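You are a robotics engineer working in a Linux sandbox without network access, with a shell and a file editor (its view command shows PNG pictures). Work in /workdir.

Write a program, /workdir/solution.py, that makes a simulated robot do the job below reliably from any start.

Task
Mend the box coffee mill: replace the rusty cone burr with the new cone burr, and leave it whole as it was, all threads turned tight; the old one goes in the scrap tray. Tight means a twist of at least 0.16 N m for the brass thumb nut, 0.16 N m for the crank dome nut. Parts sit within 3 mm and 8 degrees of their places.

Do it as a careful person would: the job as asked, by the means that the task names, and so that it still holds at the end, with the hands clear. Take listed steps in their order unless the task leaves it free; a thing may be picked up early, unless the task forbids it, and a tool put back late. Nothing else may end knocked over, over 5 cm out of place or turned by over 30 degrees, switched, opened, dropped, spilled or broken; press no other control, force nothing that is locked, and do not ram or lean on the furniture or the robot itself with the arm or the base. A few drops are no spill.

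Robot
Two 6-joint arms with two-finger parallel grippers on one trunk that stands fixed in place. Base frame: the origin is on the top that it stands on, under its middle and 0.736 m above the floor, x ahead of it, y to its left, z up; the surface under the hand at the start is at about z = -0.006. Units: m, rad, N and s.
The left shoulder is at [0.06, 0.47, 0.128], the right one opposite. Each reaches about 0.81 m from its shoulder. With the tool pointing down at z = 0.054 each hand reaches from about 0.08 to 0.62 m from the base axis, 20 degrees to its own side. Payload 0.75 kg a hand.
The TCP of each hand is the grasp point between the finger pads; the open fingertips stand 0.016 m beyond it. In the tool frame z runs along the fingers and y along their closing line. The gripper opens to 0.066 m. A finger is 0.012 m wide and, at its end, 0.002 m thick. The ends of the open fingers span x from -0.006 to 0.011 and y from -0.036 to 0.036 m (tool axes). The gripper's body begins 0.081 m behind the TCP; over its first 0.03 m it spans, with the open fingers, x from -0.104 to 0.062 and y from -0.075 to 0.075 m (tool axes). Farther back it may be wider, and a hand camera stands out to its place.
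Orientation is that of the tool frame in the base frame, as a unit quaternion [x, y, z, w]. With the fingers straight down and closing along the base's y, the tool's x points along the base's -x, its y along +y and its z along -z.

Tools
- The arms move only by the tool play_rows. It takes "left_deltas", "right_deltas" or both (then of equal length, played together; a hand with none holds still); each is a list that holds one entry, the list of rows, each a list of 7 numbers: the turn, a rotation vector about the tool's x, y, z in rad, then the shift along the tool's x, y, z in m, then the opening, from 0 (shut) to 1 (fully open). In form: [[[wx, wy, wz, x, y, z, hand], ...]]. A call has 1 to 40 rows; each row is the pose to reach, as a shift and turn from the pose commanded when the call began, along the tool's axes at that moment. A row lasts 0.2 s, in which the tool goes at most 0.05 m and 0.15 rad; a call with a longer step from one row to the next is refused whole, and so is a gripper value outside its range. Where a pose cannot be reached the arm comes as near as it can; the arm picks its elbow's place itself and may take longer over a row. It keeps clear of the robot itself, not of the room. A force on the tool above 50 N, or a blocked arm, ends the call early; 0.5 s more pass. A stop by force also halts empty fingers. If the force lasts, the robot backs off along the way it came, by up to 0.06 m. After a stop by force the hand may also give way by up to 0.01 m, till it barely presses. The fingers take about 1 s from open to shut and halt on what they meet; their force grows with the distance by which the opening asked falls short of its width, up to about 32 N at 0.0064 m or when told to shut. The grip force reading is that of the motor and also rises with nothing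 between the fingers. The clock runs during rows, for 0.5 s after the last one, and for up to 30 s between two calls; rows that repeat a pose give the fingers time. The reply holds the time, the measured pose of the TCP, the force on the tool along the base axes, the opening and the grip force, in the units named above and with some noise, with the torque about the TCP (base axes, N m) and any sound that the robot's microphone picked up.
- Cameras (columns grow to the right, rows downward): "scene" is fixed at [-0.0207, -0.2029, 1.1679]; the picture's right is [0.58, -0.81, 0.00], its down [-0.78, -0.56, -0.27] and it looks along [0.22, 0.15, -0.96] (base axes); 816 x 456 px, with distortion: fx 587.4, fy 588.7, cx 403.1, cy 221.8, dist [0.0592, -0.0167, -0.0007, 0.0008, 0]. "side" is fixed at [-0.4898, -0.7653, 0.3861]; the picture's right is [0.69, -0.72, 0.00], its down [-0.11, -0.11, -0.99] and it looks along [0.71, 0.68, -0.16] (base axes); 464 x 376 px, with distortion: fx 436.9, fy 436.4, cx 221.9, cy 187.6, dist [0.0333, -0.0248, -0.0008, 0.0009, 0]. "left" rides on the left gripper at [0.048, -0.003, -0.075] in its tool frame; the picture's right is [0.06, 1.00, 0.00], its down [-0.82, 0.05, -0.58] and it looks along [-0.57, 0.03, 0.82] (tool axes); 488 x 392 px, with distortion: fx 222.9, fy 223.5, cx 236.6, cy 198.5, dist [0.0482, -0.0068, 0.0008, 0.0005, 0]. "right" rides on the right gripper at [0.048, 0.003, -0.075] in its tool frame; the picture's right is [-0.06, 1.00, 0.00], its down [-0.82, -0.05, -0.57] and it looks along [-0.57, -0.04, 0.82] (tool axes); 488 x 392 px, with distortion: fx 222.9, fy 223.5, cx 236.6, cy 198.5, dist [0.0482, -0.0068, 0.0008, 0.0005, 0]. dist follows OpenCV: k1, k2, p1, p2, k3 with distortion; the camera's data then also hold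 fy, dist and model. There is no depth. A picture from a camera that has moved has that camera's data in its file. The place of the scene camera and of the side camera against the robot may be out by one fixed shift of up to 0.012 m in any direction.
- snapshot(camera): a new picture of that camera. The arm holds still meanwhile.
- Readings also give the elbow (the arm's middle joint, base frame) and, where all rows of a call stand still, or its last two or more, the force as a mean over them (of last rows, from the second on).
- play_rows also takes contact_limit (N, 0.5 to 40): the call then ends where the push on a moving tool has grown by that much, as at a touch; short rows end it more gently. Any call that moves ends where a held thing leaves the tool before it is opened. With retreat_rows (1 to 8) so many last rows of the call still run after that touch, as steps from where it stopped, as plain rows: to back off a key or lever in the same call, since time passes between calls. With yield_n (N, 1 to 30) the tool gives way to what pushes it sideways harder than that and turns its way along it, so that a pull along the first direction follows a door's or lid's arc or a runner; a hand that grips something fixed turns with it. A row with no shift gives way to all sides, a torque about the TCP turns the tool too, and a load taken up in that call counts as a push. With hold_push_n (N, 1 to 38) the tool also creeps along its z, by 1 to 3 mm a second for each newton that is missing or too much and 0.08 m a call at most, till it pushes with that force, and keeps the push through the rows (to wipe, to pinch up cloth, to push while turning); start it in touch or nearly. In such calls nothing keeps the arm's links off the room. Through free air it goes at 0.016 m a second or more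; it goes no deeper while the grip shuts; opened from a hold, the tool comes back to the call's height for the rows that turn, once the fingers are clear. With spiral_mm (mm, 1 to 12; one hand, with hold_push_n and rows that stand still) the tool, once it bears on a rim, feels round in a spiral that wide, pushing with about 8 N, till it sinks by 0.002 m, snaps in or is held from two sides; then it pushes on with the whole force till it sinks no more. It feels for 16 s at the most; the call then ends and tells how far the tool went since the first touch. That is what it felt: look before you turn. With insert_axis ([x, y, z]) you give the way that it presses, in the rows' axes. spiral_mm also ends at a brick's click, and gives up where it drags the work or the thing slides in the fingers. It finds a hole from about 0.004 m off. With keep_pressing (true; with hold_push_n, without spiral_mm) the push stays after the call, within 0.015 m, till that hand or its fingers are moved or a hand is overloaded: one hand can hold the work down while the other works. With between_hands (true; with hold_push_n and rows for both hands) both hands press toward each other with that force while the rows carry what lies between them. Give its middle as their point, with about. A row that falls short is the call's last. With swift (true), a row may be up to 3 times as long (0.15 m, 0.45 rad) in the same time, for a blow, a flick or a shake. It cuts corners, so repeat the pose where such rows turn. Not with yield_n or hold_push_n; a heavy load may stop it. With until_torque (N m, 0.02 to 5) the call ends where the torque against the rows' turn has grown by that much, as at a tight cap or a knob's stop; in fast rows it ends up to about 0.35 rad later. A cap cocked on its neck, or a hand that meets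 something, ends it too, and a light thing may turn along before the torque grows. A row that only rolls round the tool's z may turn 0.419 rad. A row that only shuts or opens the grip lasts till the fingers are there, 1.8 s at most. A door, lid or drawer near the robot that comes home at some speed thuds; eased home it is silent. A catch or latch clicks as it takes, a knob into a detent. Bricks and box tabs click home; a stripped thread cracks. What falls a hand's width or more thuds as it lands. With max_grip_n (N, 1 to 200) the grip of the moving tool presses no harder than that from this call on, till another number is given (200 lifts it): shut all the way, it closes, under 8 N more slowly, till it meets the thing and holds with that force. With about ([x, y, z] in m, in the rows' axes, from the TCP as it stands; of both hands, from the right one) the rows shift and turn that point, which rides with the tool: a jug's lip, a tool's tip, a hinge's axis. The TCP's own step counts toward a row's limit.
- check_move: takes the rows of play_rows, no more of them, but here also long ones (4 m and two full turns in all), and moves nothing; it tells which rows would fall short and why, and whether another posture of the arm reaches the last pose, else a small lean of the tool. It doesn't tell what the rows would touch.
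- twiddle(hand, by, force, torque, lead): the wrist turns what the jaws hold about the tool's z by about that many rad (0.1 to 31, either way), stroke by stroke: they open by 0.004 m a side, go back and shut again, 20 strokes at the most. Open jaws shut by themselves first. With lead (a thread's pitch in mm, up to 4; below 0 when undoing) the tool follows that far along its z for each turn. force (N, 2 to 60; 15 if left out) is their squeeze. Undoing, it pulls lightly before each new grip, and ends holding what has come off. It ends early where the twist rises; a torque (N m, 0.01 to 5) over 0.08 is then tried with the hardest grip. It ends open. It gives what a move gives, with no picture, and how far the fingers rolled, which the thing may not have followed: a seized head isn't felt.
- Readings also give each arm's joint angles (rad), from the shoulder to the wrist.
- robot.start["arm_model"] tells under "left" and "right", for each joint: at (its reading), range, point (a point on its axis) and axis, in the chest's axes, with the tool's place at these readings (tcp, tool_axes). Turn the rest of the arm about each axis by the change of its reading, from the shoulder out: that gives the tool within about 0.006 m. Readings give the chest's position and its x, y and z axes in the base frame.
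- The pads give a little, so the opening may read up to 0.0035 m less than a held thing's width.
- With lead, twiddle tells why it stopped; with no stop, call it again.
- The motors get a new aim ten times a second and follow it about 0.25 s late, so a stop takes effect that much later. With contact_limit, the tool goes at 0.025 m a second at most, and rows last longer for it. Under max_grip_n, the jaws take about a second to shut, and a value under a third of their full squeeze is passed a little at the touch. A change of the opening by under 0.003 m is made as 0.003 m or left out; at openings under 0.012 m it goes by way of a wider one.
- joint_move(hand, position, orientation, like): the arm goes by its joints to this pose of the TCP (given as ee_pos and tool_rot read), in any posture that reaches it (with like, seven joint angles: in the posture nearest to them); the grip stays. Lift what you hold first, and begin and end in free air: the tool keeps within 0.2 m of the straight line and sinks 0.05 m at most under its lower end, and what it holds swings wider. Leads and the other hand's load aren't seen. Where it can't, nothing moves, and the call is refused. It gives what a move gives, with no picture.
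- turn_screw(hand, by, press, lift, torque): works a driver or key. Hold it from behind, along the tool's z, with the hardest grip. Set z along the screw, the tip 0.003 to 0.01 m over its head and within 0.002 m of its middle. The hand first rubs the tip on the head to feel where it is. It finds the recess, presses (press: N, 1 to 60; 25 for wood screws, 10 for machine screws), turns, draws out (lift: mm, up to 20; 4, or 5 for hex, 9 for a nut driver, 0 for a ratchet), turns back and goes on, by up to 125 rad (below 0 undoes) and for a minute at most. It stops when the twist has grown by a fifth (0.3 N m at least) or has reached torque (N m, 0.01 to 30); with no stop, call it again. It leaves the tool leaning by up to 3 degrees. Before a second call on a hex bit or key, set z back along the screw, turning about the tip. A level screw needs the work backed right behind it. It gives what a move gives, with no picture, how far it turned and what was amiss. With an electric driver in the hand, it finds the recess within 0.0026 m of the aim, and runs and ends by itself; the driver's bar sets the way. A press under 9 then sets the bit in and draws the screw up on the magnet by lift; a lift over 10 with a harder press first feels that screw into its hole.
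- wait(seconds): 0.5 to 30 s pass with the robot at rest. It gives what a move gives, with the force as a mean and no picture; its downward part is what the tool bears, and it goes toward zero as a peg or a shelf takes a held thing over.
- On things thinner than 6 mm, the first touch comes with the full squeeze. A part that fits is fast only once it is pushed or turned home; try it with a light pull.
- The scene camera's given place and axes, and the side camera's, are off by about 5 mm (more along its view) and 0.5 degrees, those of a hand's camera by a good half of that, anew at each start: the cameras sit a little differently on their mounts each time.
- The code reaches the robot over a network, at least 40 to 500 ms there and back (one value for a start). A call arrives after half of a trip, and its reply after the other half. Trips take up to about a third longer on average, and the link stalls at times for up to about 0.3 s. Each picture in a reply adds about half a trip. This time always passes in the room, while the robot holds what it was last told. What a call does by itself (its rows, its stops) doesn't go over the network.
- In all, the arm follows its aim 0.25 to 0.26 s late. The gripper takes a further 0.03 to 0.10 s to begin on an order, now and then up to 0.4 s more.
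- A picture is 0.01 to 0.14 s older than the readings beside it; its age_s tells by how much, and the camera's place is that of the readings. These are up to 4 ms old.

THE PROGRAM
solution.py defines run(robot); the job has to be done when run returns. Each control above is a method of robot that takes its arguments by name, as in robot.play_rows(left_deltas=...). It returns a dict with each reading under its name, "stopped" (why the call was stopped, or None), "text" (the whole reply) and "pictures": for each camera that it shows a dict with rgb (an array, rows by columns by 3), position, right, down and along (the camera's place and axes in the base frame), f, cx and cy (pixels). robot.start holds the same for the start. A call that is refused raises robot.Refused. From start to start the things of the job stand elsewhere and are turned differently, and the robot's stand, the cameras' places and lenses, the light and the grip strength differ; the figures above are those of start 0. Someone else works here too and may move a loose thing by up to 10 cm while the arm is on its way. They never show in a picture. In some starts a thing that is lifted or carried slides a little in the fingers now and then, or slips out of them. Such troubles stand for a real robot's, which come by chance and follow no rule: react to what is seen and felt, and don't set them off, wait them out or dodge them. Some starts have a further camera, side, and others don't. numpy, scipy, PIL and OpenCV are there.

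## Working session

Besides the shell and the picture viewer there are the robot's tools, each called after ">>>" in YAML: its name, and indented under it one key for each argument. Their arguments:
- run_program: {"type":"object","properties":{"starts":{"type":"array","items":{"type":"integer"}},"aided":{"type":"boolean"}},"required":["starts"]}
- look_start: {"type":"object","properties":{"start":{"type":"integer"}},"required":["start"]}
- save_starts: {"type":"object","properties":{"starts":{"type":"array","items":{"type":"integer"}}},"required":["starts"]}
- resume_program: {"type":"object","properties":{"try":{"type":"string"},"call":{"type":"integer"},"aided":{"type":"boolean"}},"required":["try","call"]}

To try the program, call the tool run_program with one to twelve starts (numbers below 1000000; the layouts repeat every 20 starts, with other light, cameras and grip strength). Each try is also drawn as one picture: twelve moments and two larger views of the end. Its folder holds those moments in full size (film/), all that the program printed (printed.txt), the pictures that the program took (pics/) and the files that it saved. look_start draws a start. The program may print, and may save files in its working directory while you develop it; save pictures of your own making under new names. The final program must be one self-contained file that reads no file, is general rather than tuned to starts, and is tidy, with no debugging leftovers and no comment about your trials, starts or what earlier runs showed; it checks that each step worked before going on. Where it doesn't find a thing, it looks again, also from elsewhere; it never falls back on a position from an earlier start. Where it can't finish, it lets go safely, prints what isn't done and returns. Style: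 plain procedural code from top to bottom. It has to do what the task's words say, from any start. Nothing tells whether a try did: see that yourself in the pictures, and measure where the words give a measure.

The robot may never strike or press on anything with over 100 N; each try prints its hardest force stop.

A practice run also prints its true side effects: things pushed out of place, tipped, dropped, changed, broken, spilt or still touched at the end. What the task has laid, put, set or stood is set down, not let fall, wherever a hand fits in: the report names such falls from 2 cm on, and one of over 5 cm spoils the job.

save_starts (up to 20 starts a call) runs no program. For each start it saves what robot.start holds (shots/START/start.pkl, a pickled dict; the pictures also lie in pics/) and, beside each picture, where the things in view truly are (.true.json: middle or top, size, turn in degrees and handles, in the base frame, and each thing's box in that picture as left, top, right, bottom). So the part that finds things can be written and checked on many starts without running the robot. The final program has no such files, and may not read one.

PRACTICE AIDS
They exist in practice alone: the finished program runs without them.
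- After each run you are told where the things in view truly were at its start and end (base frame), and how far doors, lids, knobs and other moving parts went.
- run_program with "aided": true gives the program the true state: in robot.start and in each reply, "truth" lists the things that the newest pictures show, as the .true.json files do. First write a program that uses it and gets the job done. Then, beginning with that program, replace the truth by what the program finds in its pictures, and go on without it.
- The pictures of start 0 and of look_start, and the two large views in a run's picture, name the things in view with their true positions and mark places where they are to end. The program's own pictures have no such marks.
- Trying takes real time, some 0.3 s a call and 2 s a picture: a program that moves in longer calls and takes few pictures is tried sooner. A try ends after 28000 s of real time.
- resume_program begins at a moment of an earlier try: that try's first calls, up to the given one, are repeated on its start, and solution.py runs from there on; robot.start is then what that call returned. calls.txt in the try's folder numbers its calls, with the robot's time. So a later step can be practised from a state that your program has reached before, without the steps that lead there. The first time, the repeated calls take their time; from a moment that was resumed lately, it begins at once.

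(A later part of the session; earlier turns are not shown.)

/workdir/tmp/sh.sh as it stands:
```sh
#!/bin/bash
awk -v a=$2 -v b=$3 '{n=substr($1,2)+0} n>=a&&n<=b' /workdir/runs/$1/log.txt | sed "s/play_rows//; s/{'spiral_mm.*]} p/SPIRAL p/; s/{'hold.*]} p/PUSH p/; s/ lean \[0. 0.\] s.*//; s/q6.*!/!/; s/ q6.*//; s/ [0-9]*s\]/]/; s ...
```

```bash
cd /workdir && cat src/90_run.py; cat dev/hooks.py; cat build.sh; python3 tmp/drift.py 057; tmp/sum.sh 057
```

```text
# ---------------------------------------------------------------- when a step has gone wrong

def clear_hands(w):
    """Stands on the table what is still held, and takes both hands away from the work."""
    for hand, arm in w.arms.items():
        if arm.opening == 0 and not arm.holds:
            grip(w, hand, min(arm.width + 0.014, FULL_OPENING))
        if where(w, hand)[2, 3] < 0.06:
            move(w, hand, drawn_back(where(w, hand), 0.06))
        if arm.holds:
            w.put_back.append(arm.holds)
            if on_pin(w, arm.holds):
                lift_off(w, hand, arm.holds)
            set_down(w, hand, arm.holds, "table")
        here = where(w, hand)
        if np.hypot(*here[:2, 3]) < 0.12 and here[2, 3] > 0.2:
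            move(w, hand, pose(0.25 * (REST[hand] - here)[:3, 3]) @ here)
    overview(w)


def find_again(w, name):
    """Makes sure where a thing is: a part may still be on its pin, and the mill or the tray has seldom moved far."""
    distance = LOOK_FROM.get(name, 0.14)
    if name in located(w) and name not in SEATS:
        stand(w, name, where(w, name), doubt(0, 3, 8, 0 if name == "mill" else 2))
        if see(w, look_at(w, where(w, name)[:3, 3], distance), name, 0.35):
            return
    elif name in located(w) and on_pin(w, name, 0.1):
        last, turn = where(w, name), turn_of(w, name)
        heights = min(offset(w, name)[2], GRIPS[name].clear), LEDGES.get(name, 6 * MM), 0
        for _ in range(3):
            pic = look_at(w, raised(seat_of(w, name), heights[0] / 2)[:3, 3], distance)
            if see(w, pic, "mill") and see_on_pin(w, pic, name, turn, heights, 0.25):
                return
        attach(w, name, "table", last, np.zeros(6))
    find(w, name)
    if name == "mill":
        w.mill_place = where(w, "mill")


def recover(w, part):
    clear_hands(w)
    if part:
        for name in ["mill"] + ["tray"] * (part == "rusty burr") + [part] * (part not in w.seated):
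            find_again(w, name)


def attempt(w, step, part=None):
    """Tries a step several times, with a new look at things in between; tells whether it worked.
    A nut that has got lost on its way off the mill may lie in the hopper, and is looked for again later."""
    for turn in range(9):
        try:
            if turn or part and part not in located(w):
                recover(w, part)
            if part:
                step(w, part)
            else:
                step(w)
            return True
        except (Trouble, w.robot.Refused) as trouble:
            print("Trouble:", trouble)
            L("TROUBLE", trouble, _tb.format_exc().split("in attempt")[-1].count("File") and [x.split()[-1] for x in _tb.format_exc().splitlines() if "File" in x and not x.endswith((" g", " call"))])  #DEV
            if isinstance(trouble, Lost) and step is put_aside and part in NUTS and "mill" in located(w):
                return True
    return False


def give_up(w):
    """Lowers what is still held until it bears on something, lets go and draws back."""
    for hand, arm in w.arms.items():
        try:
            if arm.holds:
                arm.holds = None
                for _ in range(4):
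                    in_place(w, hand, [(0, 0)] * 30, **pushing(w, hand))
            grip(w, hand, min(arm.width + 0.014, FULL_OPENING))
            travel(w, hand, REST[hand])
        except (Trouble, w.robot.Refused) as trouble:
            print("Trouble:", trouble)


# ---------------------------------------------------------------- the job

def pick_up(w, part, place):
    """Takes a part from the table or off the mill; gives the hand that holds it."""
    on_mill = w.parent[part] == "mill"
    overview(w)
    if place != "table" and not on_mill:
        put_aside(w, part)
        if is_hemmed_in(w, part):
            set_down(w, pick_up(w, part, "table"), part, "table")
    hand, grasp = choose_grip(w, part, place)
    reach_for(w, hand, part, grasp)
    if on_mill and part in NUTS:
        undo_nut(w, hand, part, grasp)
    take_hold(w, hand, part)
    if on_mill:
        lift_off(w, hand, part)
    return hand


def put_aside(w, part):
    """Stands a part on the table; one that has fallen over is turned up a quarter turn at a time."""
    for _ in range(5):
        fallen = has_fallen_over(w, part)
        if where(w, part)[2, 3] < 0.05 and not fallen:
            return
        set_down(w, pick_up(w, part, "table"), part, "table")
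        if fallen:
            find(w, part)
    raise Trouble(f"the {part} does not stand up")


def in_tray(w, part):
    floor = w.shapes["tray"][0]["high"] * w.scale * MM
    return (np.abs(apply(inv(where(w, "tray")), where(w, part)[:3, 3])) < floor + (-0.01, -0.01, 0.02)).all()


def scrap(w, part):
    if not in_tray(w, part):
        set_down(w, pick_up(w, part, "tray"), part, "tray")
    if not in_tray(w, part):
        raise Trouble(f"the {part} is not in the tray")


def is_home(w, part):
    miss = offset(w, part)
    return np.hypot(*miss[:2]) < 2.5 * MM and miss[2] < 3 * MM


def fit_part(w, part):
    if not is_home(w, part):
        hand = pick_up(w, part, "mill")
        put_on = feel_for_pin if part == "crank" else slide_on
        put_on(w, hand, part, bring_over(w, hand, part))
        let_go(w, hand, part, "mill")
    if not is_home(w, part):
        raise Trouble(f"the {part} does not sit in its place")


def screw_on(w, part):
    hand = pick_up(w, part, "mill")
    feel_for_pin(w, hand, part, bring_over(w, hand, part))
    do_up_nut(w, hand, part)


STEPS = [("find the mill, the tray and the new burr", survey, None),
         *[(f"take off the {part}", put_aside, part)
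           for part in ("dome nut", "crank", "near thumb nut", "far thumb nut", "hopper", "ring burr")],
         ("put the rusty burr in the scrap tray", scrap, "rusty burr"),
         *[(f"fit the {part}", screw_on if part in NUTS else fit_part, part)
           for part in ("new burr", "ring burr", "hopper", "near thumb nut", "far thumb nut", "crank", "dome nut")],
         ("take the hands away", clear_hands, None)]


def run(robot):
    w = make_world(robot)
    for number, (_, step, part) in enumerate(STEPS):
        if not attempt(w, step, part):
            give_up(w)
            print("Not done:", "; ".join(words for words, _, _ in STEPS[number:]))
            return
    print("The mill is mended.")

# ======================= DEV HOOKS
import os as _os, pickle as _pk, time as _tm, traceback as _tb
np.set_printoptions(suppress=True, linewidth=200, precision=1)
_D = SimpleNamespace(f=None, n=0, t=0, truth={}, w=None, pic=None, rec=None)
def L(*a):
    print(f"[{_D.n} {_D.t:.0f}s]", *a, file=_D.f, flush=True)
_NM = {"mill": "box coffee mill", "rusty burr": "rusty cone burr", "new burr": "new cone burr", "ring burr": "ring burr", "hopper": "bean hopper", "near thumb nut": "brass thumb nut", "far thumb nut": "brass thumb nut", "crank": "mill crank", "dome nut": "crank dome nut", "tray": "scrap tray"}
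_CE = {"mill": (0, 0, 94.2), "rusty burr": (0, 0, 15.5), "new burr": (0, 0, 15.5), "ring burr": (0, 0, 11), "hopper": (0, 0, 33.2), "near thumb nut": (0, 0, 7), "far thumb nut": (0, 0, 7), "crank": (45.5, 0, 19.5), "dome nut": (0, 0, 9.25), "tray": (0, 0, 13.5)}
def fmt(T):
    return f"{T[:3,3]*1000} yaw {yaw_of(T)/DEG:.1f} lean {T[:2,2]/DEG}" + (" FLIP" if T[2,2] < 0 else "")
def tru(w, name):
    c = _D.truth.get(_NM.get(name))
    if not c or name not in w.parent: return ""
    p = apply(where(w, name), np.array(_CE[name]) * MM * w.scale)
    t = min(c, key=lambda t: np.linalg.norm(t["centre"] - p))
    return f"| est-true {(p - t['centre'])*1000} tyaw {t['yaw']} ttilt {t['tilt']}"
class _Rob:
    def __init__(s, r):
        s.r = r; s.start = r.start; s.Refused = r.Refused; s.note(r.start)
    def note(s, rep):
        new = {}
        for t in rep.get("truth") or []: new.setdefault(t["name"], []).append(t)
        if new: _D.truth = new
        _D.t = rep.get("time_s", _D.t)
    def __getattr__(s, k):
        def call(**a):
            try: rep = getattr(s.r, k)(**a)
            except s.r.Refused as e:
                L("REFUSED", k, e); raise
            _D.n += 1; s.note(rep)
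            _pk.dump((k, a, {x: (y if x != "pictures" else {c: {**p, "rgb": cv2.imencode(".png", p["rgb"], [cv2.IMWRITE_PNG_COMPRESSION, 1])[1]} for c, p in y.items()}) for x, y in rep.items()}), _D.rec); _D.rec.flush()
            if k != "snapshot":
                h = a.get("hand") or ("right" if "right_deltas" in a else "left")
                ex = {x: y for x, y in rep.items() if y and not x.startswith(("left_", "right_", "chest", "stops so far", "time_s", "text", "truth", "pictures")) and "joints allow" not in x}
                rows = a.get(h + "_deltas", [[]])[0]
                L("  .", k, h[0], len(rows), np.array(rows[-1][:6]) * [57.3, 57.3, 57.3, 1e3, 1e3, 1e3] if rows else "", {x: y for x, y in a.items() if "deltas" not in x and x != "hand"} or "", "p", np.array(rep.get(h + "_ee_pos", [0])) * 1000, "F", rep.get(h + "_ft_force"), "Tz", rep.get(h + "_ft_torque", [0])[-1], "w", rep.get(h + "_gripper_width"), "q6", rep.get(h + "_joint angles", [0])[-1], "!" + str(ex)[:150] if ex else "")
            return rep
        return call
def _flush():
    pic = _D.pic
    if pic is None: return
    im = cv2.resize((255 * (pic["rgb"][..., ::-1] / 255.) ** .7).astype(np.uint8), None, fx=2, fy=2, interpolation=cv2.INTER_CUBIC)
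    for P, hit in pic.get("marks", [])[-4:]:
        for p, h in zip(project(pic, P), hit):
            cv2.circle(im, (int(p[0] * 2 + 1), int(p[1] * 2 + 1)), 1, (0, 255, 0) if h > .25 else (255, 0, 255), -1)
    cv2.imwrite(f"ov/{pic['n']:04d}_{pic['camera'][0]}.jpg", im, [cv2.IMWRITE_JPEG_QUALITY, 88]); _D.pic = None
_snapshot = snapshot
def snapshot(w, camera):
    _flush(); _D.w = w; pic = _snapshot(w, camera); pic["n"] = _D.n; _D.pic = pic
    _pk.dump({k: v for k, v in vars(w).items() if k not in ("robot", "room", "to_unknown", "to_tall", "by_wall", "covered")}, open(f"st/{_D.n:04d}.pkl", "wb"))
    return pic
def _tracked(w, pic, name, fits, jumped, ok):
    f = fits[int(jumped)]; st = f.update[2]
    rel = f"rel {twist(inv(seat_of(w, name)) @ upright((0, 0, 0), 0) @ where(w, name))[2]/DEG:.1f}d {offset(w, name) * 1000} tilt {tilt_of(where(w, name))/DEG:.1f}" if name in SEATS and "mill" in w.parent and np.hypot(*offset(w, name)[:2]) < 0.03 else fmt(where(w, name))
    L("see" if w is _D.w else "guess", pic["camera"][0], name, "OK" if ok else "NO", f"JUMP({fits[0].share:.2f})" * int(jumped), f"{f.share:.2f} chi {np.sqrt(st@np.linalg.solve(f.update[1], st)):.1f}", st * [57.3, 57.3, 57.3, 1e3, 1e3, 1e3] if jumped else "", rel, f"s {w.scale:.3f}" if name == "mill" else "", tru(w, name))
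def _wrap(name):
    fn = globals().get(name)
    if fn is None: return
    def g(w, *a, **k):
        L(">>", name, *[x for x in a if isinstance(x, (str, float, int))]); r = fn(w, *a, **k)
        if name == "calibrate_camera": L("<<", r)
        return r
    globals()[name] = g
for _n in "calibrate_camera survey find put_aside scrap fit_part screw_on find_again clear_hands take_hold undo_nut do_up_nut wring_nut feel_for_pin lift_off set_down slide_on get_past_ledge let_go recover confirm".split(): _wrap(_n)
STEPS = [(a, globals()[b.__name__], c) for a, b, c in STEPS]
def load_world(robot, path):
    w = SimpleNamespace(**_pk.load(open(path, "rb"))); w.robot = robot; w.views = getattr(w, "views", []); w.put_back = getattr(w, "put_back", []); w.last_seen = getattr(w, "last_seen", {})
    m = _os.path.dirname(path) + "/map.pkl"
    if _os.path.exists(m): w.room, w.to_unknown, w.to_tall, w.by_wall = (*_pk.load(open(m, "rb")), GRID[..., 0] > 0.6)[:4]; _pk.dump((w.room, w.to_unknown, w.to_tall, w.by_wall), open("st/map.pkl", "wb"))
    w.mill_place = getattr(w, "mill_place", where(w, "mill"))
    _D.w = w; take_readings(w, robot.start); return w
_map_table = map_table
def map_table(w, pic):
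    _map_table(w, pic); _pk.dump((w.room, w.to_unknown, w.to_tall, w.by_wall), open("st/map.pkl", "wb"))
_run = run
def run(robot):
    _os.makedirs("ov", exist_ok=True); _os.makedirs("st", exist_ok=True); cv2.setNumThreads(1)
    _D.f = open("log.txt", "w"); _D.rec = open("rec.pkl", "wb"); _pk.dump(robot.start, _D.rec); t = _tm.time(); c = _tm.process_time()
    try: _run(_Rob(robot))
    except Exception:
        L(_tb.format_exc()); print("CRASH", _tb.format_exc().splitlines()[-1])
    _flush(); L("real", _tm.time() - t, "cpu", _tm.process_time() - c)
def T_(name):
    return [(t["centre"], t["foot_top_z"], t["yaw"], t["tilt"]) for t in _D.truth.get(_NM[name], [])]
#!/bin/bash
# build.sh final | dev [experiment file]
cd /workdir
if [ "$1" = final ]; then cat src/*.py | grep -v '#DEV' > solution.py
else cat src/*.py $2 dev/hooks.py > solution.py; fi
python3 -m py_compile solution.py && wc -l solution.py
21 do_u-near -8,5,-1d TOTAL [-5.  0. -3.]
40 do_u-far 11,1,2d; feel-dome 3,2,2d TOTAL [15. -1.  4.]
41 feel-near 0,1,-3d; do_u-near 3,-6,0d TOTAL [11. -2. -2.]
42 undo-far 3,-4,1d; lift-rust -2,2,3d; do_u-near -3,5,-2d; feel-far 4,-5,-4d; do_u-far 14,-4,1d TOTAL [13. -2. -0.]
43 undo-dome 3,-3,0d; undo-far 2,0,3d; do_u-far 4,-4,-4d; do_u-dome 1,-4,-0d TOTAL [13. -9.  0.]
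44 undo-near -3,-3,2d; undo-far 3,-4,-0d; do_u-near -7,11,-7d; feel-dome -7,8,1d TOTAL [-11.   7.  -5.]
45 undo-near 14,43,35d; do_u-near -17,-6,-6d; feel-cran 12,12,2d; do_u-dome 26,-15,-20d TOTAL [30. 42.  6.]
46 undo-near -2,4,-3d; undo-far 7,-11,4d; do_u-near -4,1,-2d; do_u-far 34,-2,-6d; feel-dome -4,-2,0d; do_u-dome -5,2,-22d TOTAL [ 26.  -9. -27.]
47 do_u-near -8,6,-4d; do_u-far 10,-8,-1d TOTAL [-4. -6. -6.]
48 undo-far 2,-7,-2d; do_u-near -12,-3,0d; feel-far 6,-3,-4d; do_u-far 6,5,4d TOTAL [ 2. -5. -6.]
49 undo-dome -0,5,1d; do_u-far 5,-0,-0d TOTAL [ 9. -2.  2.]
50 do_u-near 2,-3,0d; do_u-far 6,1,-1d; do_u-dome 1,-5,-3d TOTAL [14. -8. -6.]
== 057_start121 [932 1934s] real 3673.5298 0 oor; plans r9 l11 l12 r14 l21/16 l18/10 l18/10 r17/10 l12/10 l9/16 l10 r9 l10 l14 l17 r7 
[760 the crank is not where it was expected [fit_part, feel_for_pin, line_up, look]
[773 the crank is not where it was expected [recover, clear_hands, set_down, let_go, look]
[795 the crank is not where it was expected [fit_part, bring_over, look]
 | new:bbbbbbbbbbb | hopper:bbb | near:s...........! 0 [15 19 25 33 29 15 3 24] 0 [20 6 18 37] | far:s..........! 0 [16 17 -0 18 18 21 26 28] 0 [26 14 16 32 29] | crank: | crank: | dome:s...........! 0 [10 -0 10 16 20 23 28 35] 0 [39]
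== 057_start140 [903 1791s] real 3359.8081 0 oor; plans l8 l10 l13 r12 l27/16 l16 l14 l17/10 l14 l7/16 l11 r10 l26 l21/33 l13 l6 
[778 the crank has slipped out of the fingers [fit_part, bring_over, travel, play, send]
[790 the crank is not where it was expected [fit_part, pick_up, pick_up, reach_for, look]
 | new:bbbbbbbbbbbbbbbbbbbbbbbbb | hopper:bbbbb | near:ss...........! 0 [23 35 52] | far:s..........! 0 [10 10 12 17 18 18 20 23] 0 [24 31 36 36] | crank: | dome:ss..........! 0 [35 38]
== 057_start141 [794 1887s] real 3639.5987 0 oor; plans r9 l9 l12 r15 l16/24 l16/10 l17/10 r16/10 l10/10 l8/24 l10 r9 l9 r7 
 | new:bbbbbbbbbbbb | hopper:bbb | near:s...........! 0 [5 8 13 22 30 33 43] | far:s..........! 0 [12 13 15 16 20 23 26 21] 0 [31 26 32] | crank:ss | dome:s..........! 0 [23 16 3 18 28 35 35]
== 057_start142 [828 2063s] real 3691.7178 0 oor; plans r11 l11 l13 r21 l14/13 l13/10 l15/10 l18/20 r18/10 l13/20 l8/16 l18 r12 l9 r7 
[383 the rusty burr has slipped out of the fingers [scrap, pick_up, lift_off, move, play, send]
 | new:bbbbbbbb | hopper:bbb | near:s...........! 0 [20 22 32 32 32] | far:s..........! 0 [8 11 10 12 17 16 17 23] 0 [21 16 19 29 32 27 22 32] | crank: | dome:s..........! 0 [18 24 28 38 46]
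== 057_start143 [829 1780s] real 3245.0465 0 oor; plans l7 l8 l13 l11 r16/16 l13/20 l13 r30/20 l14 r7/16 l9 l10 l6 l7 
 | new:bbbbbbbbbbbbbbbbbb | hopper:bbb | near:sbs.........! 0 [8 8 22 26 33 40] | far:s........! 0 [2 7 9 8 14 15 15 16] 0 [22 24 21 16 -2 21 23 31] 0 [16 6 17 31 30] | crank: | dome:s........! 0 [24 22 18 12 2 14 27 37] 0 [37]
== 057_start144 [1367 2919s] real 6006.346 0 oor; plans l8 l8 r12 r13 l13/13 l12 l17 l15/20 l18/10 l14/16 r10 r9 l7 l6 l11 l28 l17 l48 l27 l54 l78 l73 
[704 the dome nut has slipped out of the fingers [screw_on, bring_over, travel, play, send]
[775 the dome nut does not go on [screw_on, feel_for_pin]
[855 the dome nut does not go on [screw_on, feel_for_pin]
[945 the dome nut does not go on [screw_on, feel_for_pin]
[1019 the dome nut does not go on [screw_on, feel_for_pin]
[1115 the dome nut does not go on [screw_on, feel_for_pin]
[1204 the dome nut does not go on [screw_on, feel_for_pin]
[1284 the dome nut does not go on [screw_on, feel_for_pin]
[1358 the dome nut does not go on [screw_on, feel_for_pin]
 | new:bbbbbbbb | hopper:bbbb | near:s.........! 0 [20 31 39 48] | far:s.......! 0 [7 9 8 14 13 13 12 19] 0 [19 21 30 28 34 36] | crank: | dome:sssss | dome:ssbsbss | dome:sssss | dome:sssss | dome:sssss | dome:sssss | dome:sssss | dome:sssss
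== 057_start145 [868 1832s] real 3567.5349 0 oor; plans l7 l9 l21 r21 l13 l16/16 l12 l13 r16/20 l7 l19/13 r19 l10 l7 l7 
[175 the mill is not where it was expected [put_aside, pick_up, undo_nut, spin_nut, look]
 | new:bbbbbbbbbbbbb | hopper:bbbbbbbbbbb | near:s.......! 0 [2 2 -1 4 -1 -2 4 2]! 0 [18 27 33 33 24] | far:s.......! 0 [5 6 9 10 16 17 17 20] 0 [17 12 14 21 28 30 30 33] | crank:bsbsb | dome:s.......! 0 [24 25 29 32 32]
== 057_start146 [826 1849s] real 3397.2099 0 oor; plans l8 l10 l17 r15 l27/16 l14 l15 l13 l12 l12/24 l14 r12 l7 l7 
 | new:bbbbbbbbbbbbbbbbb | hopper:bbbb | near:s..........! 0 [23 27 31 43] | far:s.........! 0 [6 18 14 20 19 23 24 30] 0 [23 21 12 21 30 35] | crank:s | dome:s..........! 0 [10 18 27 32 36]
== 057_start147 [876 1730s] real 3414.1162 0 oor; plans r12 l14 r21 r32 l40/16 r27/10 l27/10 l15/10 r17/20 l14/10 l10/16 l17/16 r15 r13 l25 r8 
[360 the ring burr has slipped out of the fingers [put_aside, pick_up, lift_off, move, play, send]
[556 the hopper is not where it was expected [fit_part, bring_over, look]
[565 the hopper is not where it was expected [recover, clear_hands, set_down, let_go, look]
 | new:bbbbbbbbbbbbbbbbbb | hopper:bbbb | near:s.........! 0 [18 20 29 37 31] | far:s.......! 0 [12 13 12 16 20 19 21 27] 0 [11 17 22 29 33 32] | crank: | dome:s........! 0 [14 15 7 11 28 38 39]
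== 057_start148 [796 1720s] real 3145.8592 0 oor; plans r9 r11 l13 r23 r31/13 l20/20 l17/10 r16 l15/10 r7/13 l9 r11 r8 r7 
 | new:bbbbb | hopper:bbbb | near:s..........! 0 [14 27 32 33 24] | far:s..........! 0 [5 0 3 4 20 16 13 13] 0 [19 18 24 24 33 34 36] | crank: | dome:s..........! 0 [14 23 27 34 40]
== 057_start149 [741 1780s] real 3335.5719 0 oor; plans r9 r10 r14 r14 r19/13 r19/10 l17/10 r16 r11/10 r15/13 r11 r10 r9 r7 
 | new:bbbbb | hopper:bbbb | near:s........! 0 [10 8 20 27 32 40] | far:s........! 0 [10 10 11 16 15 17 13 9] 0 [21 28 29 23 7 6 22 23] 0 [18 -1 23 32] | crank: | dome:s........! 0 [20 25 32 33 31]
== 057_start150 [813 1927s] real 3481.0535 0 oor; plans l7 l9 l19 l14 r17/16 l16/10 l14 l25/20 l15/10 r12/24 l17 l11 l7 l6 
 | new:bbbbbbbbbbbbbbbbbbb | hopper:bbbb | near:s.........! 0 [20 24 30 40] | far:s.........! 0 [18 14 17 22 19 26 26 31] 0 [39] | crank: | dome:s.........! 0 [32 36 42]
```

```bash
cd /workdir && tmp/sh.sh 057_start144 690 790
```

```text
[690] . l 4 [ -0.6 0.3 0.6 -1.9 1.8 -41.9] p [266.8 27.1 230.8] F [-6.5, 14.1, -6.9] Tz 0.03 w 0.0445
[691] see l mill OK 0.59 chi 0.9 [270.7 18.1 -7.8] yaw 2.4
[691] see l crank OK 0.54 chi 2.8 rel -0.0d [ 0.8 0.1 -1. ] tilt 3.8 
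[691] >> screw_on dome nut
[692] . l 40 [ -2. -3.7 -177. -11.1 -409.1 -95.4] p [227.8 434.2 322.3] F [4.9, -0.2, 5.1] Tz -0.04 w 0.0445
[693] >> put_aside dome nut
[693] plan dome nut mill left cost 6.8 other inf heading -45 lean 0 (array([ 0.1, 0.2, 2. , -0. , 0.9, -0.6]), np.float64(0.0))
[694] . l 17 [ -0.8 0.3 42.1 -195.2 -5.9 219. ] p [415.2 418.9 99.5] F [0.8, 0.1, 3.3] Tz -0.01 w 0.0364
[695] see l dome nut OK 0.50 chi 0.3 [419.2 419. -5.4] yaw 60.0 lean [-0. 0.] 
[696] . l 2 [ 0.3 -0.2 -0.9 -0.7 -1.4 43.9] p [415.7 417.3 55.6] F [1.9, 0.1, 2.5] Tz -0.04 w 0.0364
[697] see l dome nut OK 0.48 chi 0.8 [419.1 418.3 -5.2] yaw 60.0 lean [-0. 0.] 
[698] . l 1 [-0.6 0.3 0.4 2.4 0.8 19.6] p [412.5 416.8 35.9] F [0.9, -0.2, 3.0] Tz 0.02 w 0.0364
[699] . l 3 [ 0.1 -0.2 -0.2 0.2 3.3 15.3] p [412.7 417.9 20.4] F [1.2, -0.4, 5.0] Tz -0.06 w 0.0364
[700] see l dome nut OK 0.44 chi 0.7 [419.1 417.7 -5. ] yaw 60.0 lean [-0. 0.] 
[701] . l 1 [-0.7 -1.4 -0.1 -5.3 1.5 -6.4] p [413.5 418.1 20.1] F [0.9, 1.0, -2.8] Tz 0.02 w 0.0364
[701] >> take_hold left dome nut
[702] . l 2 [0. 0. 0. 0. 0. 0.] p [413.6 418.1 20.1] F [2.7, -0.4, -0.2] Tz 0.03 w 0.0239
[703] see l dome nut OK 0.43 chi 0.6 [419.5 417.5 -5.4] yaw 60.0 lean [0.3 0. ] 
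[704] . l 32 [ 1.2 2.4 31.1 -137.7 -406.6 -201.8] p [410.7 414.7 155.7] F [1.6, -0.4, 0.6] Tz 0.0 w 0.0 !{'stopped': 'stopped in row 6 (left
[704] TROUBLE the dome nut has slipped out of the fingers ['attempt', 'screw_on', 'bring_over', 'travel', 'play', 'send']
[704] >> recover dome nut
[704] >> clear_hands
[705] . l 2 [0. 0. 0. 0. 0. 0.] p [410.9 414.6 155.7] F [4.3, -1.2, 2.5] Tz -0.02 w 0.014
[706] . l 15 [ 0.1 1.3 -42.6 148. -115.1 -164.4] p [228.2 436.2 325.2] F [5.5, 0.9, 4.4] Tz -0.01 w 0.014
[707] >> find_again mill
[708] . l 23 [ -0.9 3.1 80.1 -29.5 -388.7 78.3] p [265.5 44.8 263.4] F [-6.8, 13.2, -9.5] Tz 0.0 w 0.066
[709] see l mill OK 0.64 chi 1.2 [271. 18.5 -7.7] yaw 2.4
[709] >> find_again dome nut
[709] >> find dome nut
[709] >> confirm dome nut
[710] . l 27 [ -0.7 -3.1 -22.7 356. 218.6 109. ] p [402.5 433.3 145. ] F [0.7, -0.1, 3.5] Tz -0.02 w 0.066
[711] see l dome nut OK 0.59 chi 0.5 [392.7 382.5 12.3] yaw 105.0 lean [9.6 2.6] FLIP 
[712] . l 27 [ 15. -27.3 58.7 -15.2 11.7 87.9] p [415.1 421.7 56.5] F [3.0, 0.0, 3.3] Tz -0.14 w 0.066
[713] lies [393.2 380.9 -7.8] yaw 0.0 lean [0. 0.] 1.09 view -120 30 []
[714] . l 28 [-30.8 -1.2 -51.8 -13.8 -38.7 10.2] p [374.2 422.8 56. ] F [1.2, 0.8, 3.6] Tz -0.13 w 0.066
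[715] lies [379.9 387.3 5. ] yaw 86.9 lean [57.2 -3.1] 1.00 view -60 30 []
[716] . l 40 [ -59. 20.5 -122.1 -154.2 -43.5 -130.8] p [377. 359.5 247.6] F [-8.4, 3.2, -4.9] Tz -0.04 w 0.066
[717] . l 19 [ -0.7 -13.4 -28.2 56.4 -57.3 188.9] p [391.4 338.9 48. ] F [1.2, -1.1, 3.5] Tz 0.06 w 0.066
[718] lies [390. 369.2 4.6] yaw 149.6 lean [29. 49.4] 1.11 view 100 30 []
[719] . l 25 [ 20.1 -0.3 34. -16.2 26.1 11.4] p [362.4 350.7 49.1] F [1.4, -0.6, 3.8] Tz 0.12 w 0.066
[720] lies [392.7 375.1 -8.1] yaw 0.0 lean [0. 0.] 1.80 view 60 30 []
[720] see l dome nut OK 0.47 chi 0.8 [393.1 374.5 -9.3] yaw 0.0 lean [0. 0.] 
[720] >> screw_on dome nut
[721] . l 28 [ 18.2 28.3 62.7 -148.7 161.7 -231.7] p [228.1 435.4 321.9] F [5.1, -1.2, 4.6] Tz 0.05 w 0.066
[722] >> put_aside dome nut
[722] plan dome nut mill left cost 11.0 other inf heading 15 lean 0 (array([0.3, 0.2, 2.1, 0. , 0.9, 0.5]), np.float64(0.0))
[723] . l 16 [ -0.7 0.2 -17.9 -168.2 -52.7 225.9] p [386.5 373.6 96.1] F [0.1, -0.3, 3.8] Tz -0.01 w 0.0359
[724] see l dome nut OK 0.40 chi 2.1 [394. 377.4 -10.2] yaw 0.0 lean [0. 0.] 
[725] . l 2 [ 0.2 0.1 -1.1 -6.9 6.2 44.9] p [390.2 380.8 50.6] F [0.9, -1.2, 4.2] Tz -0.01 w 0.0359
[726] see l dome nut OK 0.42 chi 0.7 [394.2 376.9 -10.6] yaw 0.0 lean [0. 0.] 
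[727] . l 1 [-0.4 -0.2 0.2 1.2 -2.1 20.1] p [389.3 377.8 30.5] F [0.6, 0.9, 2.9] Tz -0.02 w 0.0359
[728] . l 3 [-0.2 -0.2 0.1 -1.9 2.1 15.8] p [390.1 379.5 14. ] F [2.8, 0.3, 3.2] Tz 0.04 w 0.0359
[729] see l dome nut OK 0.38 chi 2.7 [395.7 379.3 -10.6] yaw 0.0 lean [0. 0.] 
[730] . l 1 [ 0.1 -1.1 -0.1 -4.1 -0.5 -4.6] p [391.3 381.1 13.6] F [2.4, -0.4, 0.1] Tz 0.07 w 0.0359
[730] >> take_hold left dome nut
[731] . l 2 [0. 0. 0. 0. 0. 0.] p [391.4 381.2 13.6] F [3.7, -0.7, -0.6] Tz -0.03 w 0.0229
[732] see l dome nut OK 0.34 chi 1.2 [394.4 378.3 -10.7] yaw -0.0 lean [-0.1 -0.2] 
[733] . l 30 [ 1.2 1.6 91.4 250.6 -292.1 -219.7] p [267.4 22. 235.6] F [8.4, -17.0, 6.2] Tz 0.0 w 0.0229
[734] see l mill OK 0.65 chi 2.4 [270.6 18.4 -7.8] yaw 2.4
[734] see l dome nut OK 0.31 chi 0.4 rel -90.4d [-3.2 -2.1 34.1] tilt 0.8 
[734] see l hopper OK 0.55 chi 1.1 rel -0.5d [ 0.1 0.1 -0.4] tilt 0.0 
[734] >> feel_for_pin left dome nut -1.5707963267948968
[735] . l 4 [-0.8 -0.5 -1.2 0.9 7.7 19.3] p [271.1 25.5 214.7] F [8.0, -17.4, 4.7] Tz -0.03 w 0.0229
[736] see l mill OK 0.64 chi 0.8 [270.9 18.4 -7.8] yaw 2.4
[736] see l dome nut OK JUMP(0.28) 0.40 chi 2.5 [ 2.4 -4.8 -0.1 -2.9 -1.4 5.8] rel -89.9d [-0.4 4.7 19.2] tilt 5.5 
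[737] . l 1 [ 1.4 6.5 0.6 -8.2 -1.2 13.8] p [272.2 20.2 211.7] F [-7.0, 13.9, -6.4] Tz 0.01 w 0.0229
[738] see l mill OK 0.64 chi 0.7 [271. 18.2 -7.8] yaw 2.3
[738] see l dome nut OK 0.42 chi 0.6 rel -89.9d [-0.3 0. 16.2] tilt 1.5 
[739] . l 1 [-0.2 -0.5 -0. 1.6 -0.1 -4.5] p [272.6 20.4 213.5] F [4.0, -10.5, 4.6] Tz -0.07 w 0.0229
[740] . l 2 [0. 0. 0. 0. 0. 0.] SPIRAL p [261.1 23.2 205.9] F [-4.0, 7.5, 4.2] Tz -0.02 w 0.0224 !{'the left tool went since the first touch
[741] see l mill OK 0.68 chi 0.4 [271.1 18.1 -7.8] yaw 2.4
[741] see l dome nut OK JUMP(0.32) 0.53 chi 2.5 [-6.6 -7.4 -0.3 1.6 0.9 -0.1] rel -89.8d [-10.1 1.5 10.3] tilt 9.7 
[742] . l 1 [ -0.3 -2.2 0.5 4.2 -1.4 -36.5] p [261.8 22.8 234.6] F [-6.5, 12.4, -7.6] Tz 0.04 w 0.0224
[743] . l 5 [-6.3 5.2 -0.6 -3.5 7.4 16.7] p [269.8 20.1 209.5] F [8.8, -19.1, 8.1] Tz 0.01 w 0.0221
[744] see l mill OK 0.68 chi 0.5 [271. 18.1 -7.8] yaw 2.3
[744] see l dome nut OK 0.54 chi 1.0 rel -90.1d [-1.8 -0.3 15.2] tilt 4.4 
[745] . l 1 [-3.2 2.3 -0.5 -4.1 0.6 10.5] p [271.5 19.8 208.3] F [-6.3, 15.3, -6.7] Tz -0.02 w 0.0221
[746] see l mill OK 0.68 chi 1.1 [271.3 18.2 -7.8] yaw 2.4
[746] see l dome nut OK 0.54 chi 0.5 rel -90.0d [ 0.1 -0.5 14.8] tilt 1.4 
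[747] . l 1 [ 0.1 -0.6 -0.1 1.9 1.3 -4.3] p [272.6 20.8 208. ] F [-1.1, 0.3, -3.4] Tz -0.05 w 0.0221
[748] . l 2 [0. 0. 0. 0. 0. 0.] SPIRAL p [251.4 16.9 193. ] F [5.4, -15.6, 10.3] Tz 0.04 w 0.0221 !{'stopped': 'stopped in row 2 (left hand)
[749] see l mill OK 0.71 chi 0.8 [271. 18. -7.8] yaw 2.3
[749] see l dome nut OK JUMP(0.42) 0.52 chi 0.7 [-0.9 -1.8 0. 0.4 -0.6 1.9] rel -90.1d [-19.8 -3.3 1.5] tilt 3.0 
[750] . l 2 [ -0.3 -2. 0.1 5.2 5.4 -33.5] p [251.2 18. 229.9] F [-5.6, 16.2, -8.3] Tz -0.03 w 0.0221
[751] . l 6 [-1. 3.3 0. -8.1 17.5 26.2] p [272.4 20.6 206.8] F [-7.1, 15.8, -5.9] Tz -0.05 w 0.0221
[752] see l mill OK 0.67 chi 0.5 [271.1 18. -7.8] yaw 2.2
[752] see l dome nut OK 0.56 chi 0.4 rel -90.1d [ 0.7 0.7 15.8] tilt 1.3 
[753] . l 1 [ 0. -1.8 -0.4 3.2 -2.6 -7.8] p [272.9 21. 206.7] F [7.0, -18.3, 9.9] Tz 0.01 w 0.0221
[754] see l mill OK 0.67 chi 0.6 [270.7 17.9 -7.8] yaw 2.2
[754] see l dome nut OK 0.54 chi 0.3 rel -89.6d [ 1.4 0.8 15.8] tilt 2.0 
[755] . l 1 [-0.3 -0.6 0.4 1.2 -1.2 -3.2] p [271.4 20.7 207. ] F [8.2, -20.7, 6.6] Tz 0.01 w 0.0221
[756] see l mill OK 0.68 chi 0.4 [270.7 17.6 -7.8] yaw 2.2
[756] see l dome nut OK 0.52 chi 0.5 rel -89.9d [ 0. 0.5 16.1] tilt 2.2 
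[757] . l 1 [ 0.1 0.6 -0.1 -1.7 0.3 4.6] p [270.1 20.6 207.4] F [-1.5, 4.1, -2.1] Tz -0.02 w 0.0221
[758] . l 2 [0. 0. 0. 0. 0. 0.] SPIRAL p [254.8 17.5 202.2] F [5.2, -15.2, 11.5] Tz 0.03 w 0.0221 !{'stopped': 'stopped in row 2 (left hand)
[759] see l mill OK 0.71 chi 0.4 [270.8 17.7 -7.8] yaw 2.3
[759] see l dome nut OK 0.55 chi 0.2 rel -90.8d [-16.3 -2.7 11.3] tilt 3.9 
[760] . l 1 [ -0.2 -1.4 0.1 2.6 5.2 -26.5] p [254.9 18.6 230.6] F [-5.7, 15.1, -8.3] Tz -0.02 w 0.0221
[761] . l 6 [-0.1 2.3 -0.4 -4.2 13.9 18.6] p [271.5 19.7 206.6] F [7.7, -19.5, 7.5] Tz 0.03 w 0.0221
[762] see l mill OK 0.67 chi 0.5 [271. 18. -7.8] yaw 2.2
[762] see l dome nut OK 0.52 chi 0.4 rel -90.4d [-0.4 -0.5 16.1] tilt 2.0 
[763] . l 1 [ 0.1 0.5 0.3 -1.9 -2.5 4.1] p [270.9 20.4 208.8] F [-4.8, 12.9, -6.9] Tz 0.0 w 0.0221
[764] . l 2 [0. 0. 0. 0. 0. 0.] SPIRAL p [260.8 17.5 201.6] F [4.8, -15.8, 9.8] Tz 0.04 w 0.0221 !{'stopped': 'stopped in row 2 (left hand):
[765] see l mill OK 0.71 chi 0.3 [271. 17.9 -7.8] yaw 2.2
[765] see l dome nut OK 0.55 chi 0.3 rel -90.4d [-10.9 -2.4 10.8] tilt 1.7 
[766] . l 1 [ -0.2 -4.1 -0.6 8.4 6.4 -34. ] p [260.6 19.4 225.5] F [1.9, -5.4, -2.2] Tz 0.01 w 0.0221
[767] . l 4 [ 0.2 4.9 0.5 -9.4 6. 34.1] p [271.1 20.1 207.3] F [-6.5, 17.1, -6.8] Tz -0.05 w 0.0221
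[768] see l mill OK 0.67 chi 0.3 [270.8 17.8 -7.8] yaw 2.2
[768] see l dome nut OK 0.55 chi 0.2 rel -89.9d [-0.8 0.4 16.7] tilt 1.2 
[769] . l 1 [-0.4 0.3 0.2 -1.7 -1.7 4.3] p [273.3 19.4 206.1] F [-5.5, 15.0, -1.6] Tz -0.02 w 0.0221
[770] see l mill OK 0.69 chi 0.7 [271.1 17.9 -7.8] yaw 2.2
[770] see l dome nut OK 0.55 chi 0.2 rel -89.9d [ 1.4 -0.6 15.6] tilt 1.3 
[771] . l 1 [ 0.7 -0.8 0.2 5.6 0.3 -10.8] p [271.6 19.8 206.7] F [4.5, -12.5, 5.9] Tz 0.07 w 0.0221
[772] see l mill OK 0.67 chi 0.3 [270.8 17.9 -7.8] yaw 2.2
[772] see l dome nut OK 0.54 chi 0.3 rel -90.1d [-0.4 -0.1 16.1] tilt 1.0 
[773] . l 2 [0. 0. 0. 0. 0. 0.] SPIRAL p [251.9 16.7 192. ] F [2.6, -10.3, 7.5] Tz 0.02 w 0.0221 !{'stopped': 'stopped in row 2 (left hand):
[774] see l mill OK 0.71 chi 0.9 [270.7 17.6 -7.8] yaw 2.3
[774] see l dome nut OK 0.56 chi 0.2 rel -90.7d [-19.4 -3.5 1.5] tilt 2.0 
[775] . l 2 [ -0.4 -2.1 -0.1 4.7 6.9 -32.8] p [254.2 16.7 225.4] F [-5.5, 15.1, -7.8] Tz -0.03 w 0.0221
[775] TROUBLE the dome nut does not go on ['attempt', 'screw_on', 'feel_for_pin']
[775] >> recover dome nut
[775] >> clear_hands
[775] >> set_down left dome nut table
[776] . l 22 [ 10. 16.7 -57.9 157.2 192.5 191.4] p [398.7 260.2 101.1] F [1.1, 0.0, 3.3] Tz 0.02 w 0.0221
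[777] see l dome nut OK 0.51 chi 0.6 [399.6 259.3 84.3] yaw -29.9 lean [0.1 0.9] 
[778] . l 3 [ -1.4 -0.1 -0.4 -15.9 -12.3 64.1] p [398.8 261.1 34.1] F [2.2, -0.3, 3.0] Tz 0.04 w 0.0221
[779] . l 4 [ 0.3 0.2 -0.6 -6.8 -3.4 21.9] p [399.8 260.5 13.7] F [0.0, -0.5, 8.9] Tz -0.06 w 0.0221
[780] . l 1 [ 0.8 -1.6 0.1 -1.5 -0.2 -13.4] p [399.8 260.5 13.7] F [-0.2, 0.0, -1.7] Tz 0.04 w 0.0221
[781] . l 5 [0. 0. 0. 0. 0. 0.] PUSH p [400.6 259.8 13.5] F [0.3, -0.1, 7.5] Tz 0.0 w 0.0221
[781] >> let_go left dome nut table
[782] . l 2 [0. 0. 0. 0. 0. 0.] p [402.5 265.1 15.1] F [-1.5, 2.6, 11.8] Tz -0.13 w 0.0348
[783] . l 4 [ 1.9 -3.2 0.1 7.4 9.4 -62.9] p [405.8 257.8 64.9] F [0.4, -0.8, -5.1] Tz -0.04 w 0.0359
[784] see l dome nut OK JUMP(0.24) 0.44 chi 1.9 [ 0. -0. 0. 6.8 13.6 1. ] [413. 266.5 -1.5] yaw -30.2 lean [ 0. -0.] 
[785] . l 21 [ 14. -6.5 -10.3 239.3 186.8 -185.6] p [228.3 433.9 325.8] F [5.7, -1.3, 4.4] Tz 0.02 w 0.0359
[786] >> find_again mill
[787] . r 20 [ -0.4 -0.1 -80.9 -0.3 358.3 57.5] p [256.3 -87.6 259.7] F [-3.3, -10.0, -4.1] Tz -0.03 w 0.0655
[788] see r mill OK 0.65 chi 0.5 [272.2 18.1 -7.8] yaw 2.6
[788] >> find_again dome nut
[788] >> find dome nut
[788] >> confirm dome nut
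[789] . r 20 [ 0.2 1.4 80.5 353.6 -57.7 -59.7] p [ 238.8 -443. 321.2] F [5.4, 1.2, 4.0] Tz 0.03 w 0.0655
[790] . l 24 [ -2.9 1.7 -62.4 -164.6 -176.2 194.6] p [393.6 251.2 141.6] F [1.0, -0.4, 4.4] Tz -0.03 w 0.066
```

```bash
cd /workdir && tmp/sh.sh 057_start145 140 190
```

```text
[140] . l 4 [ 0. 0. -7.4 0. 0. 0. ] p [127.7 70.9 139. ] F [1.6, -3.9, 7.2] Tz -0.06 w 0.0222
[141] . l 4 [ 0. 0. -7.4 0. 0. 0. ] p [127.7 70.8 139. ] F [0.1, -0.3, 5.0] Tz -0.08 w 0.0222
[142] . l 4 [ 0. 0. -7.4 0. 0. 0. ] p [127.6 70.7 139.1] F [-0.7, -3.9, 7.6] Tz 0.02 w 0.0222
[143] . l 4 [ 0. 0. -7.4 0. 0. 0. ] p [127.6 70.6 139.1] F [0.2, -4.3, 8.3] Tz -0.03 w 0.0222
[144] . l 4 [ 0. 0. -7.4 0. 0. 0. ] p [127.6 70.6 139.1] F [-0.1, -2.2, 7.2] Tz -0.07 w 0.0222
[145] . l 4 [ 0. 0. -7.4 0. 0. 0. ] p [127.4 70.2 138.9] F [-0.7, -2.5, 9.0] Tz -0.03 w 0.0222
[146] . l 4 [ 0. 0. -7.4 0. 0. 0. ] p [127.4 70.1 138.9] F [0.8, -0.9, 7.1] Tz -0.08 w 0.0222
[147] . l 4 [ 0. 0. -7.4 0. 0. 0. ] p [127.5 70.1 138.9] F [0.1, -2.6, 6.9] Tz -0.09 w 0.0222
[147] twists 0 [ 0. -6.2 -8.2 1.9 -3.1 -7. -3. -7.9 -8.9]
[148] . l 1 [ 2.2 -0.1 0. 0.1 -3.8 -14.1] p [127.7 70.3 139. ] F [-1.4, 3.2, -9.7] Tz -0.03 w 0.0222
[149] . l 2 [0. 0. 0. 0. 0. 0.] p [127.8 70.2 139.2] F [-0.2, 0.6, -0.4] Tz -0.01 w 0.0342
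[150] see l mill OK 0.65 chi 1.5 [189.5 28.3 -1.6] yaw 10.3
[150] see l near thumb nut OK 0.64 chi 1.1 rel -0.0d [ 0. 0. -0.1] tilt 0.0 
[151] . l 8 [-0.7 -0.4 60.3 -2.3 1.9 0.7] p [129.9 70.1 141.9] F [0.8, -7.5, -0.8] Tz 0.01 w 0.0342
[152] . l 1 [-0.3 1.7 0.3 1.3 -1.5 10.3] p [129.4 71.4 140.3] F [-0.5, -1.6, 2.6] Tz 0.04 w 0.0342
[153] . l 1 [ 0.3 -0.9 -0.1 -1.3 -0.1 -5.3] p [129.1 71.9 140.3] F [-1.2, 3.9, -2.5] Tz 0.0 w 0.0342
[154] . l 30 [0. 0. 0. 0. 0. 0.] p [130.3 70.8 141.8] F [-0.2, -0.6, 0.4] Tz -0.02 w 0.0336
[155] see l mill OK 0.56 chi 1.7 [189.6 28.7 -1.7] yaw 9.9
[155] see l near thumb nut OK 0.67 chi 0.9 rel -0.0d [ 0. -0. -0.] tilt 0.0 
[156] . l 1 [-0.2 1.2 0.4 1.1 -0.9 7.2] p [129.7 70.6 140.3] F [0.5, 0.6, 3.1] Tz -0.01 w 0.0336
[157] . l 1 [ 0.2 -0.8 -0.1 -1. 0.1 -5.4] p [129.4 70.8 139.8] F [-0.4, 7.0, -3.2] Tz 0.03 w 0.0336
[158] . l 30 [0. 0. 0. 0. 0. 0.] p [129.7 70.1 140.7] F [-0.6, 0.8, 0.6] Tz -0.03 w 0.0336
[159] see l mill OK 0.57 chi 1.6 [189. 28.7 -1.8] yaw 10.3
[159] see l near thumb nut OK 0.64 chi 0.9 rel -0.0d [ 0. -0. 0.3] tilt 0.0 
[160] . l 1 [-0.2 0.9 -0.3 1.4 -0.2 4.7] p [129.1 69.9 140.1] F [-0.9, 4.9, 1.3] Tz -0.02 w 0.0336
[161] . l 1 [ 0.3 -0.8 0.1 -0.3 0.2 -5. ] p [129. 70.7 139.9] F [-0.5, 0.6, -2.3] Tz -0.01 w 0.0336
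[162] . l 30 [0. 0. 0. 0. 0. 0.] p [129.5 69.8 140.4] F [1.3, -5.5, 3.1] Tz -0.03 w 0.0344
[163] see l mill OK 0.55 chi 1.0 [188.6 28.6 -1.8] yaw 10.4
[163] see l near thumb nut OK 0.64 chi 1.4 rel -0.0d [0. 0. 1.1] tilt 0.0 
[164] . l 30 [0. 0. 0. 0. 0. 0.] p [128. 69.5 140.5] F [-0.5, 0.8, -0.5] Tz 0.03 w 0.0339
[165] see l mill OK 0.54 chi 0.6 [188.2 28.5 -1.8] yaw 10.6
[165] see l near thumb nut OK 0.61 chi 1.6 rel -0.0d [0. 0. 1.9] tilt 0.0 
[166] . l 1 [-0.5 0.8 -0.6 0.1 0.4 4.9] p [128.5 70.4 138.6] F [-1.7, 5.1, -0.2] Tz 0.0 w 0.0339
[167] . l 1 [ 0.4 -0.7 0.1 -0.2 -0.3 -4.3] p [128.6 70.9 138.5] F [0.3, 0.9, 0.4] Tz 0.06 w 0.0339
[168] . l 30 [0. 0. 0. 0. 0. 0.] p [129.3 70.1 138.8] F [0.5, -0.9, -0.6] Tz 0.02 w 0.0338
[169] see l mill OK 0.52 chi 0.7 [188. 28.6 -1.8] yaw 10.6
[169] see l near thumb nut OK 0.57 chi 1.1 rel -0.0d [0. 0. 2.3] tilt 0.0 
[170] . l 1 [ 0.5 0.3 0.4 1.5 -1.4 -1.3] p [127.3 70.7 139.1] F [-0.4, -4.1, 1.4] Tz -0.04 w 0.0338
[171] . l 30 [0. 0. 0. 0. 0. 0.] p [126.9 70.4 139.9] F [-0.7, 2.5, -2.6] Tz 0.01 w 0.0338
[172] see l mill OK 0.54 chi 0.9 [187.7 28.6 -1.8] yaw 10.6
[172] see l near thumb nut OK 0.61 chi 1.7 rel -0.0d [ 0. -0. 3.3] tilt 0.0 
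[173] . l 1 [-0.4 -0.5 -0. -1.5 1.6 0.8] p [128.2 70.9 139.8] F [-0.7, 2.0, -0.6] Tz 0.02 w 0.0338
[174] . l 30 [0. 0. 0. 0. 0. 0.] p [128.8 69.8 140. ] F [1.3, -2.4, 1.6] Tz 0.0 w 0.0338
[175] see l mill NO 0.10 chi 1.0 [187.5 28.9 -1.9] yaw 10.6
[175] TROUBLE the mill is not where it was expected ['attempt', 'put_aside', 'pick_up', 'undo_nut', 'spin_nut', 'look']
[175] >> recover near thumb nut
[175] >> clear_hands
[176] . l 24 [ 0.4 -0.7 -49.9 231.2 309.2 -180.8] p [238.4 438.6 324.3] F [4.6, -1.3, 3.1] Tz -0.05 w 0.0338
[177] >> find_again mill
[178] . l 28 [ 0.1 0.3 119.9 22.9 -394.1 55.8] p [196.5 50.5 269.8] F [-3.5, 10.7, -5.7] Tz 0.04 w 0.0658
[179] see l mill NO 0.02 chi 1.8 [187.5 28.9 -1.9] yaw 10.6
[179] >> find mill
[180] . l 28 [ -0. -0.6 -120.4 350.4 -178.7 -52.9] p [235.2 437.8 322.6] F [5.1, -0.7, 4.0] Tz 0.0 w 0.0658
[181] sighting mill 0.44 [201.2 70.8 -1.8] yaw 47.8 lean [0. 0.]
[181] >> confirm mill
[182] . l 17 [ -0.1 0.5 60.2 78.6 -277. 51.5] p [144.2 165.6 273.1] F [-2.0, 5.9, -3.8] Tz -0.02 w 0.0658
[183] see l mill OK 0.59 chi 2.5 [201.8 70.5 -1.7] yaw 48.0
[183] see s mill OK 0.61 chi 0.8 [201.5 70.2 -1.7] yaw 47.8
[183] >> find_again near thumb nut
[184] . l 6 [ 0.2 0.1 20.3 -23.3 -42.7 15.1] p [117.2 125.8 258.6] F [-0.3, 6.3, -3.5] Tz 0.0 w 0.0658
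[185] see l mill OK 0.60 chi 1.9 [201.3 70.6 -1.7] yaw 48.0
[185] see l near thumb nut OK 0.76 chi 0.7 rel -0.0d [-0.5 -0.3 3.1] tilt 0.5 
[185] >> put_aside near thumb nut
[186] . l 19 [ -0.3 -0.5 -80.5 298.2 156.9 -65.6] p [237.1 439.7 323. ] F [6.1, -1.1, 3.9] Tz 0.0 w 0.0658
[187] plan near thumb nut table right cost 21.2 other 25.5 heading 18 lean 0 (array([ 1.4, 0.7, 0.8, -0. , 1.6, 1.1]), np.float64(0.0))
[188] . r 28 [ -5.2 -2.4 -17.6 67.8 507. 103.8] p [130.6 59.3 213.4] F [-2.7, -16.3, -6.2] Tz 0.01 w 0.0339
[189] see r mill OK 0.52 chi 1.6 [201.2 70.4 -1.6] yaw 48.0
[189] see r near thumb nut OK 0.70 chi 1.0 rel 0.0d [-0.6 -0.1 4.2] tilt 0.4 
[190] . r 2 [ 5.2 3.3 -0.2 3.1 -2.6 39.4] p [128.4 59.8 175.4] F [-0.6, -12.2, -4.1] Tz 0.01 w 0.0339
```

```bash
cd /workdir && python3 tmp/mont.py 057_start145 169 172 175 057_start144:711 057_start144:713 057_start144:715 057_start144:718 057_start144:720 057_start144:732; cat tmp/mont.py; grep -n "^\[17[14]" runs/057_start145/log.txt | cut -c1-250
```

```text
import sys,glob,cv2,numpy as np
run=sys.argv[1]; ims=[]
for n in sys.argv[2:]:
    r=run
    if ':' in n: r,n=n.split(':')
    f=glob.glob(f'/workdir/runs/{r}/ov/{int(n):04d}_*')[0]; im=cv2.imread(f)
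    if f.endswith('_s.jpg'): im=im[50:750,350:1220]
    im=cv2.resize(im,(500,400),interpolation=cv2.INTER_AREA); cv2.putText(im,n,(5,20),0,.7,(0,0,255),2); ims.append(im)
c=3 if len(ims)!=4 else 2
while len(ims)%c: ims.append(ims[0]*0)
cv2.imwrite('/workdir/tmp/v.jpg',np.vstack([np.hstack(ims[i:i+c]) for i in range(0,len(ims),c)]))
222:[171 459s]   . play_rows l 30 [0. 0. 0. 0. 0. 0.]  p [126.9  70.4 139.9] F [-0.7, 2.5, -2.6] Tz 0.01 w 0.0338 q6 0.478 
226:[174 470s]   . play_rows l 30 [0. 0. 0. 0. 0. 0.]  p [128.8  69.8 140. ] F [1.3, -2.4, 1.6] Tz 0.0 w 0.0338 q6 0.483 
```

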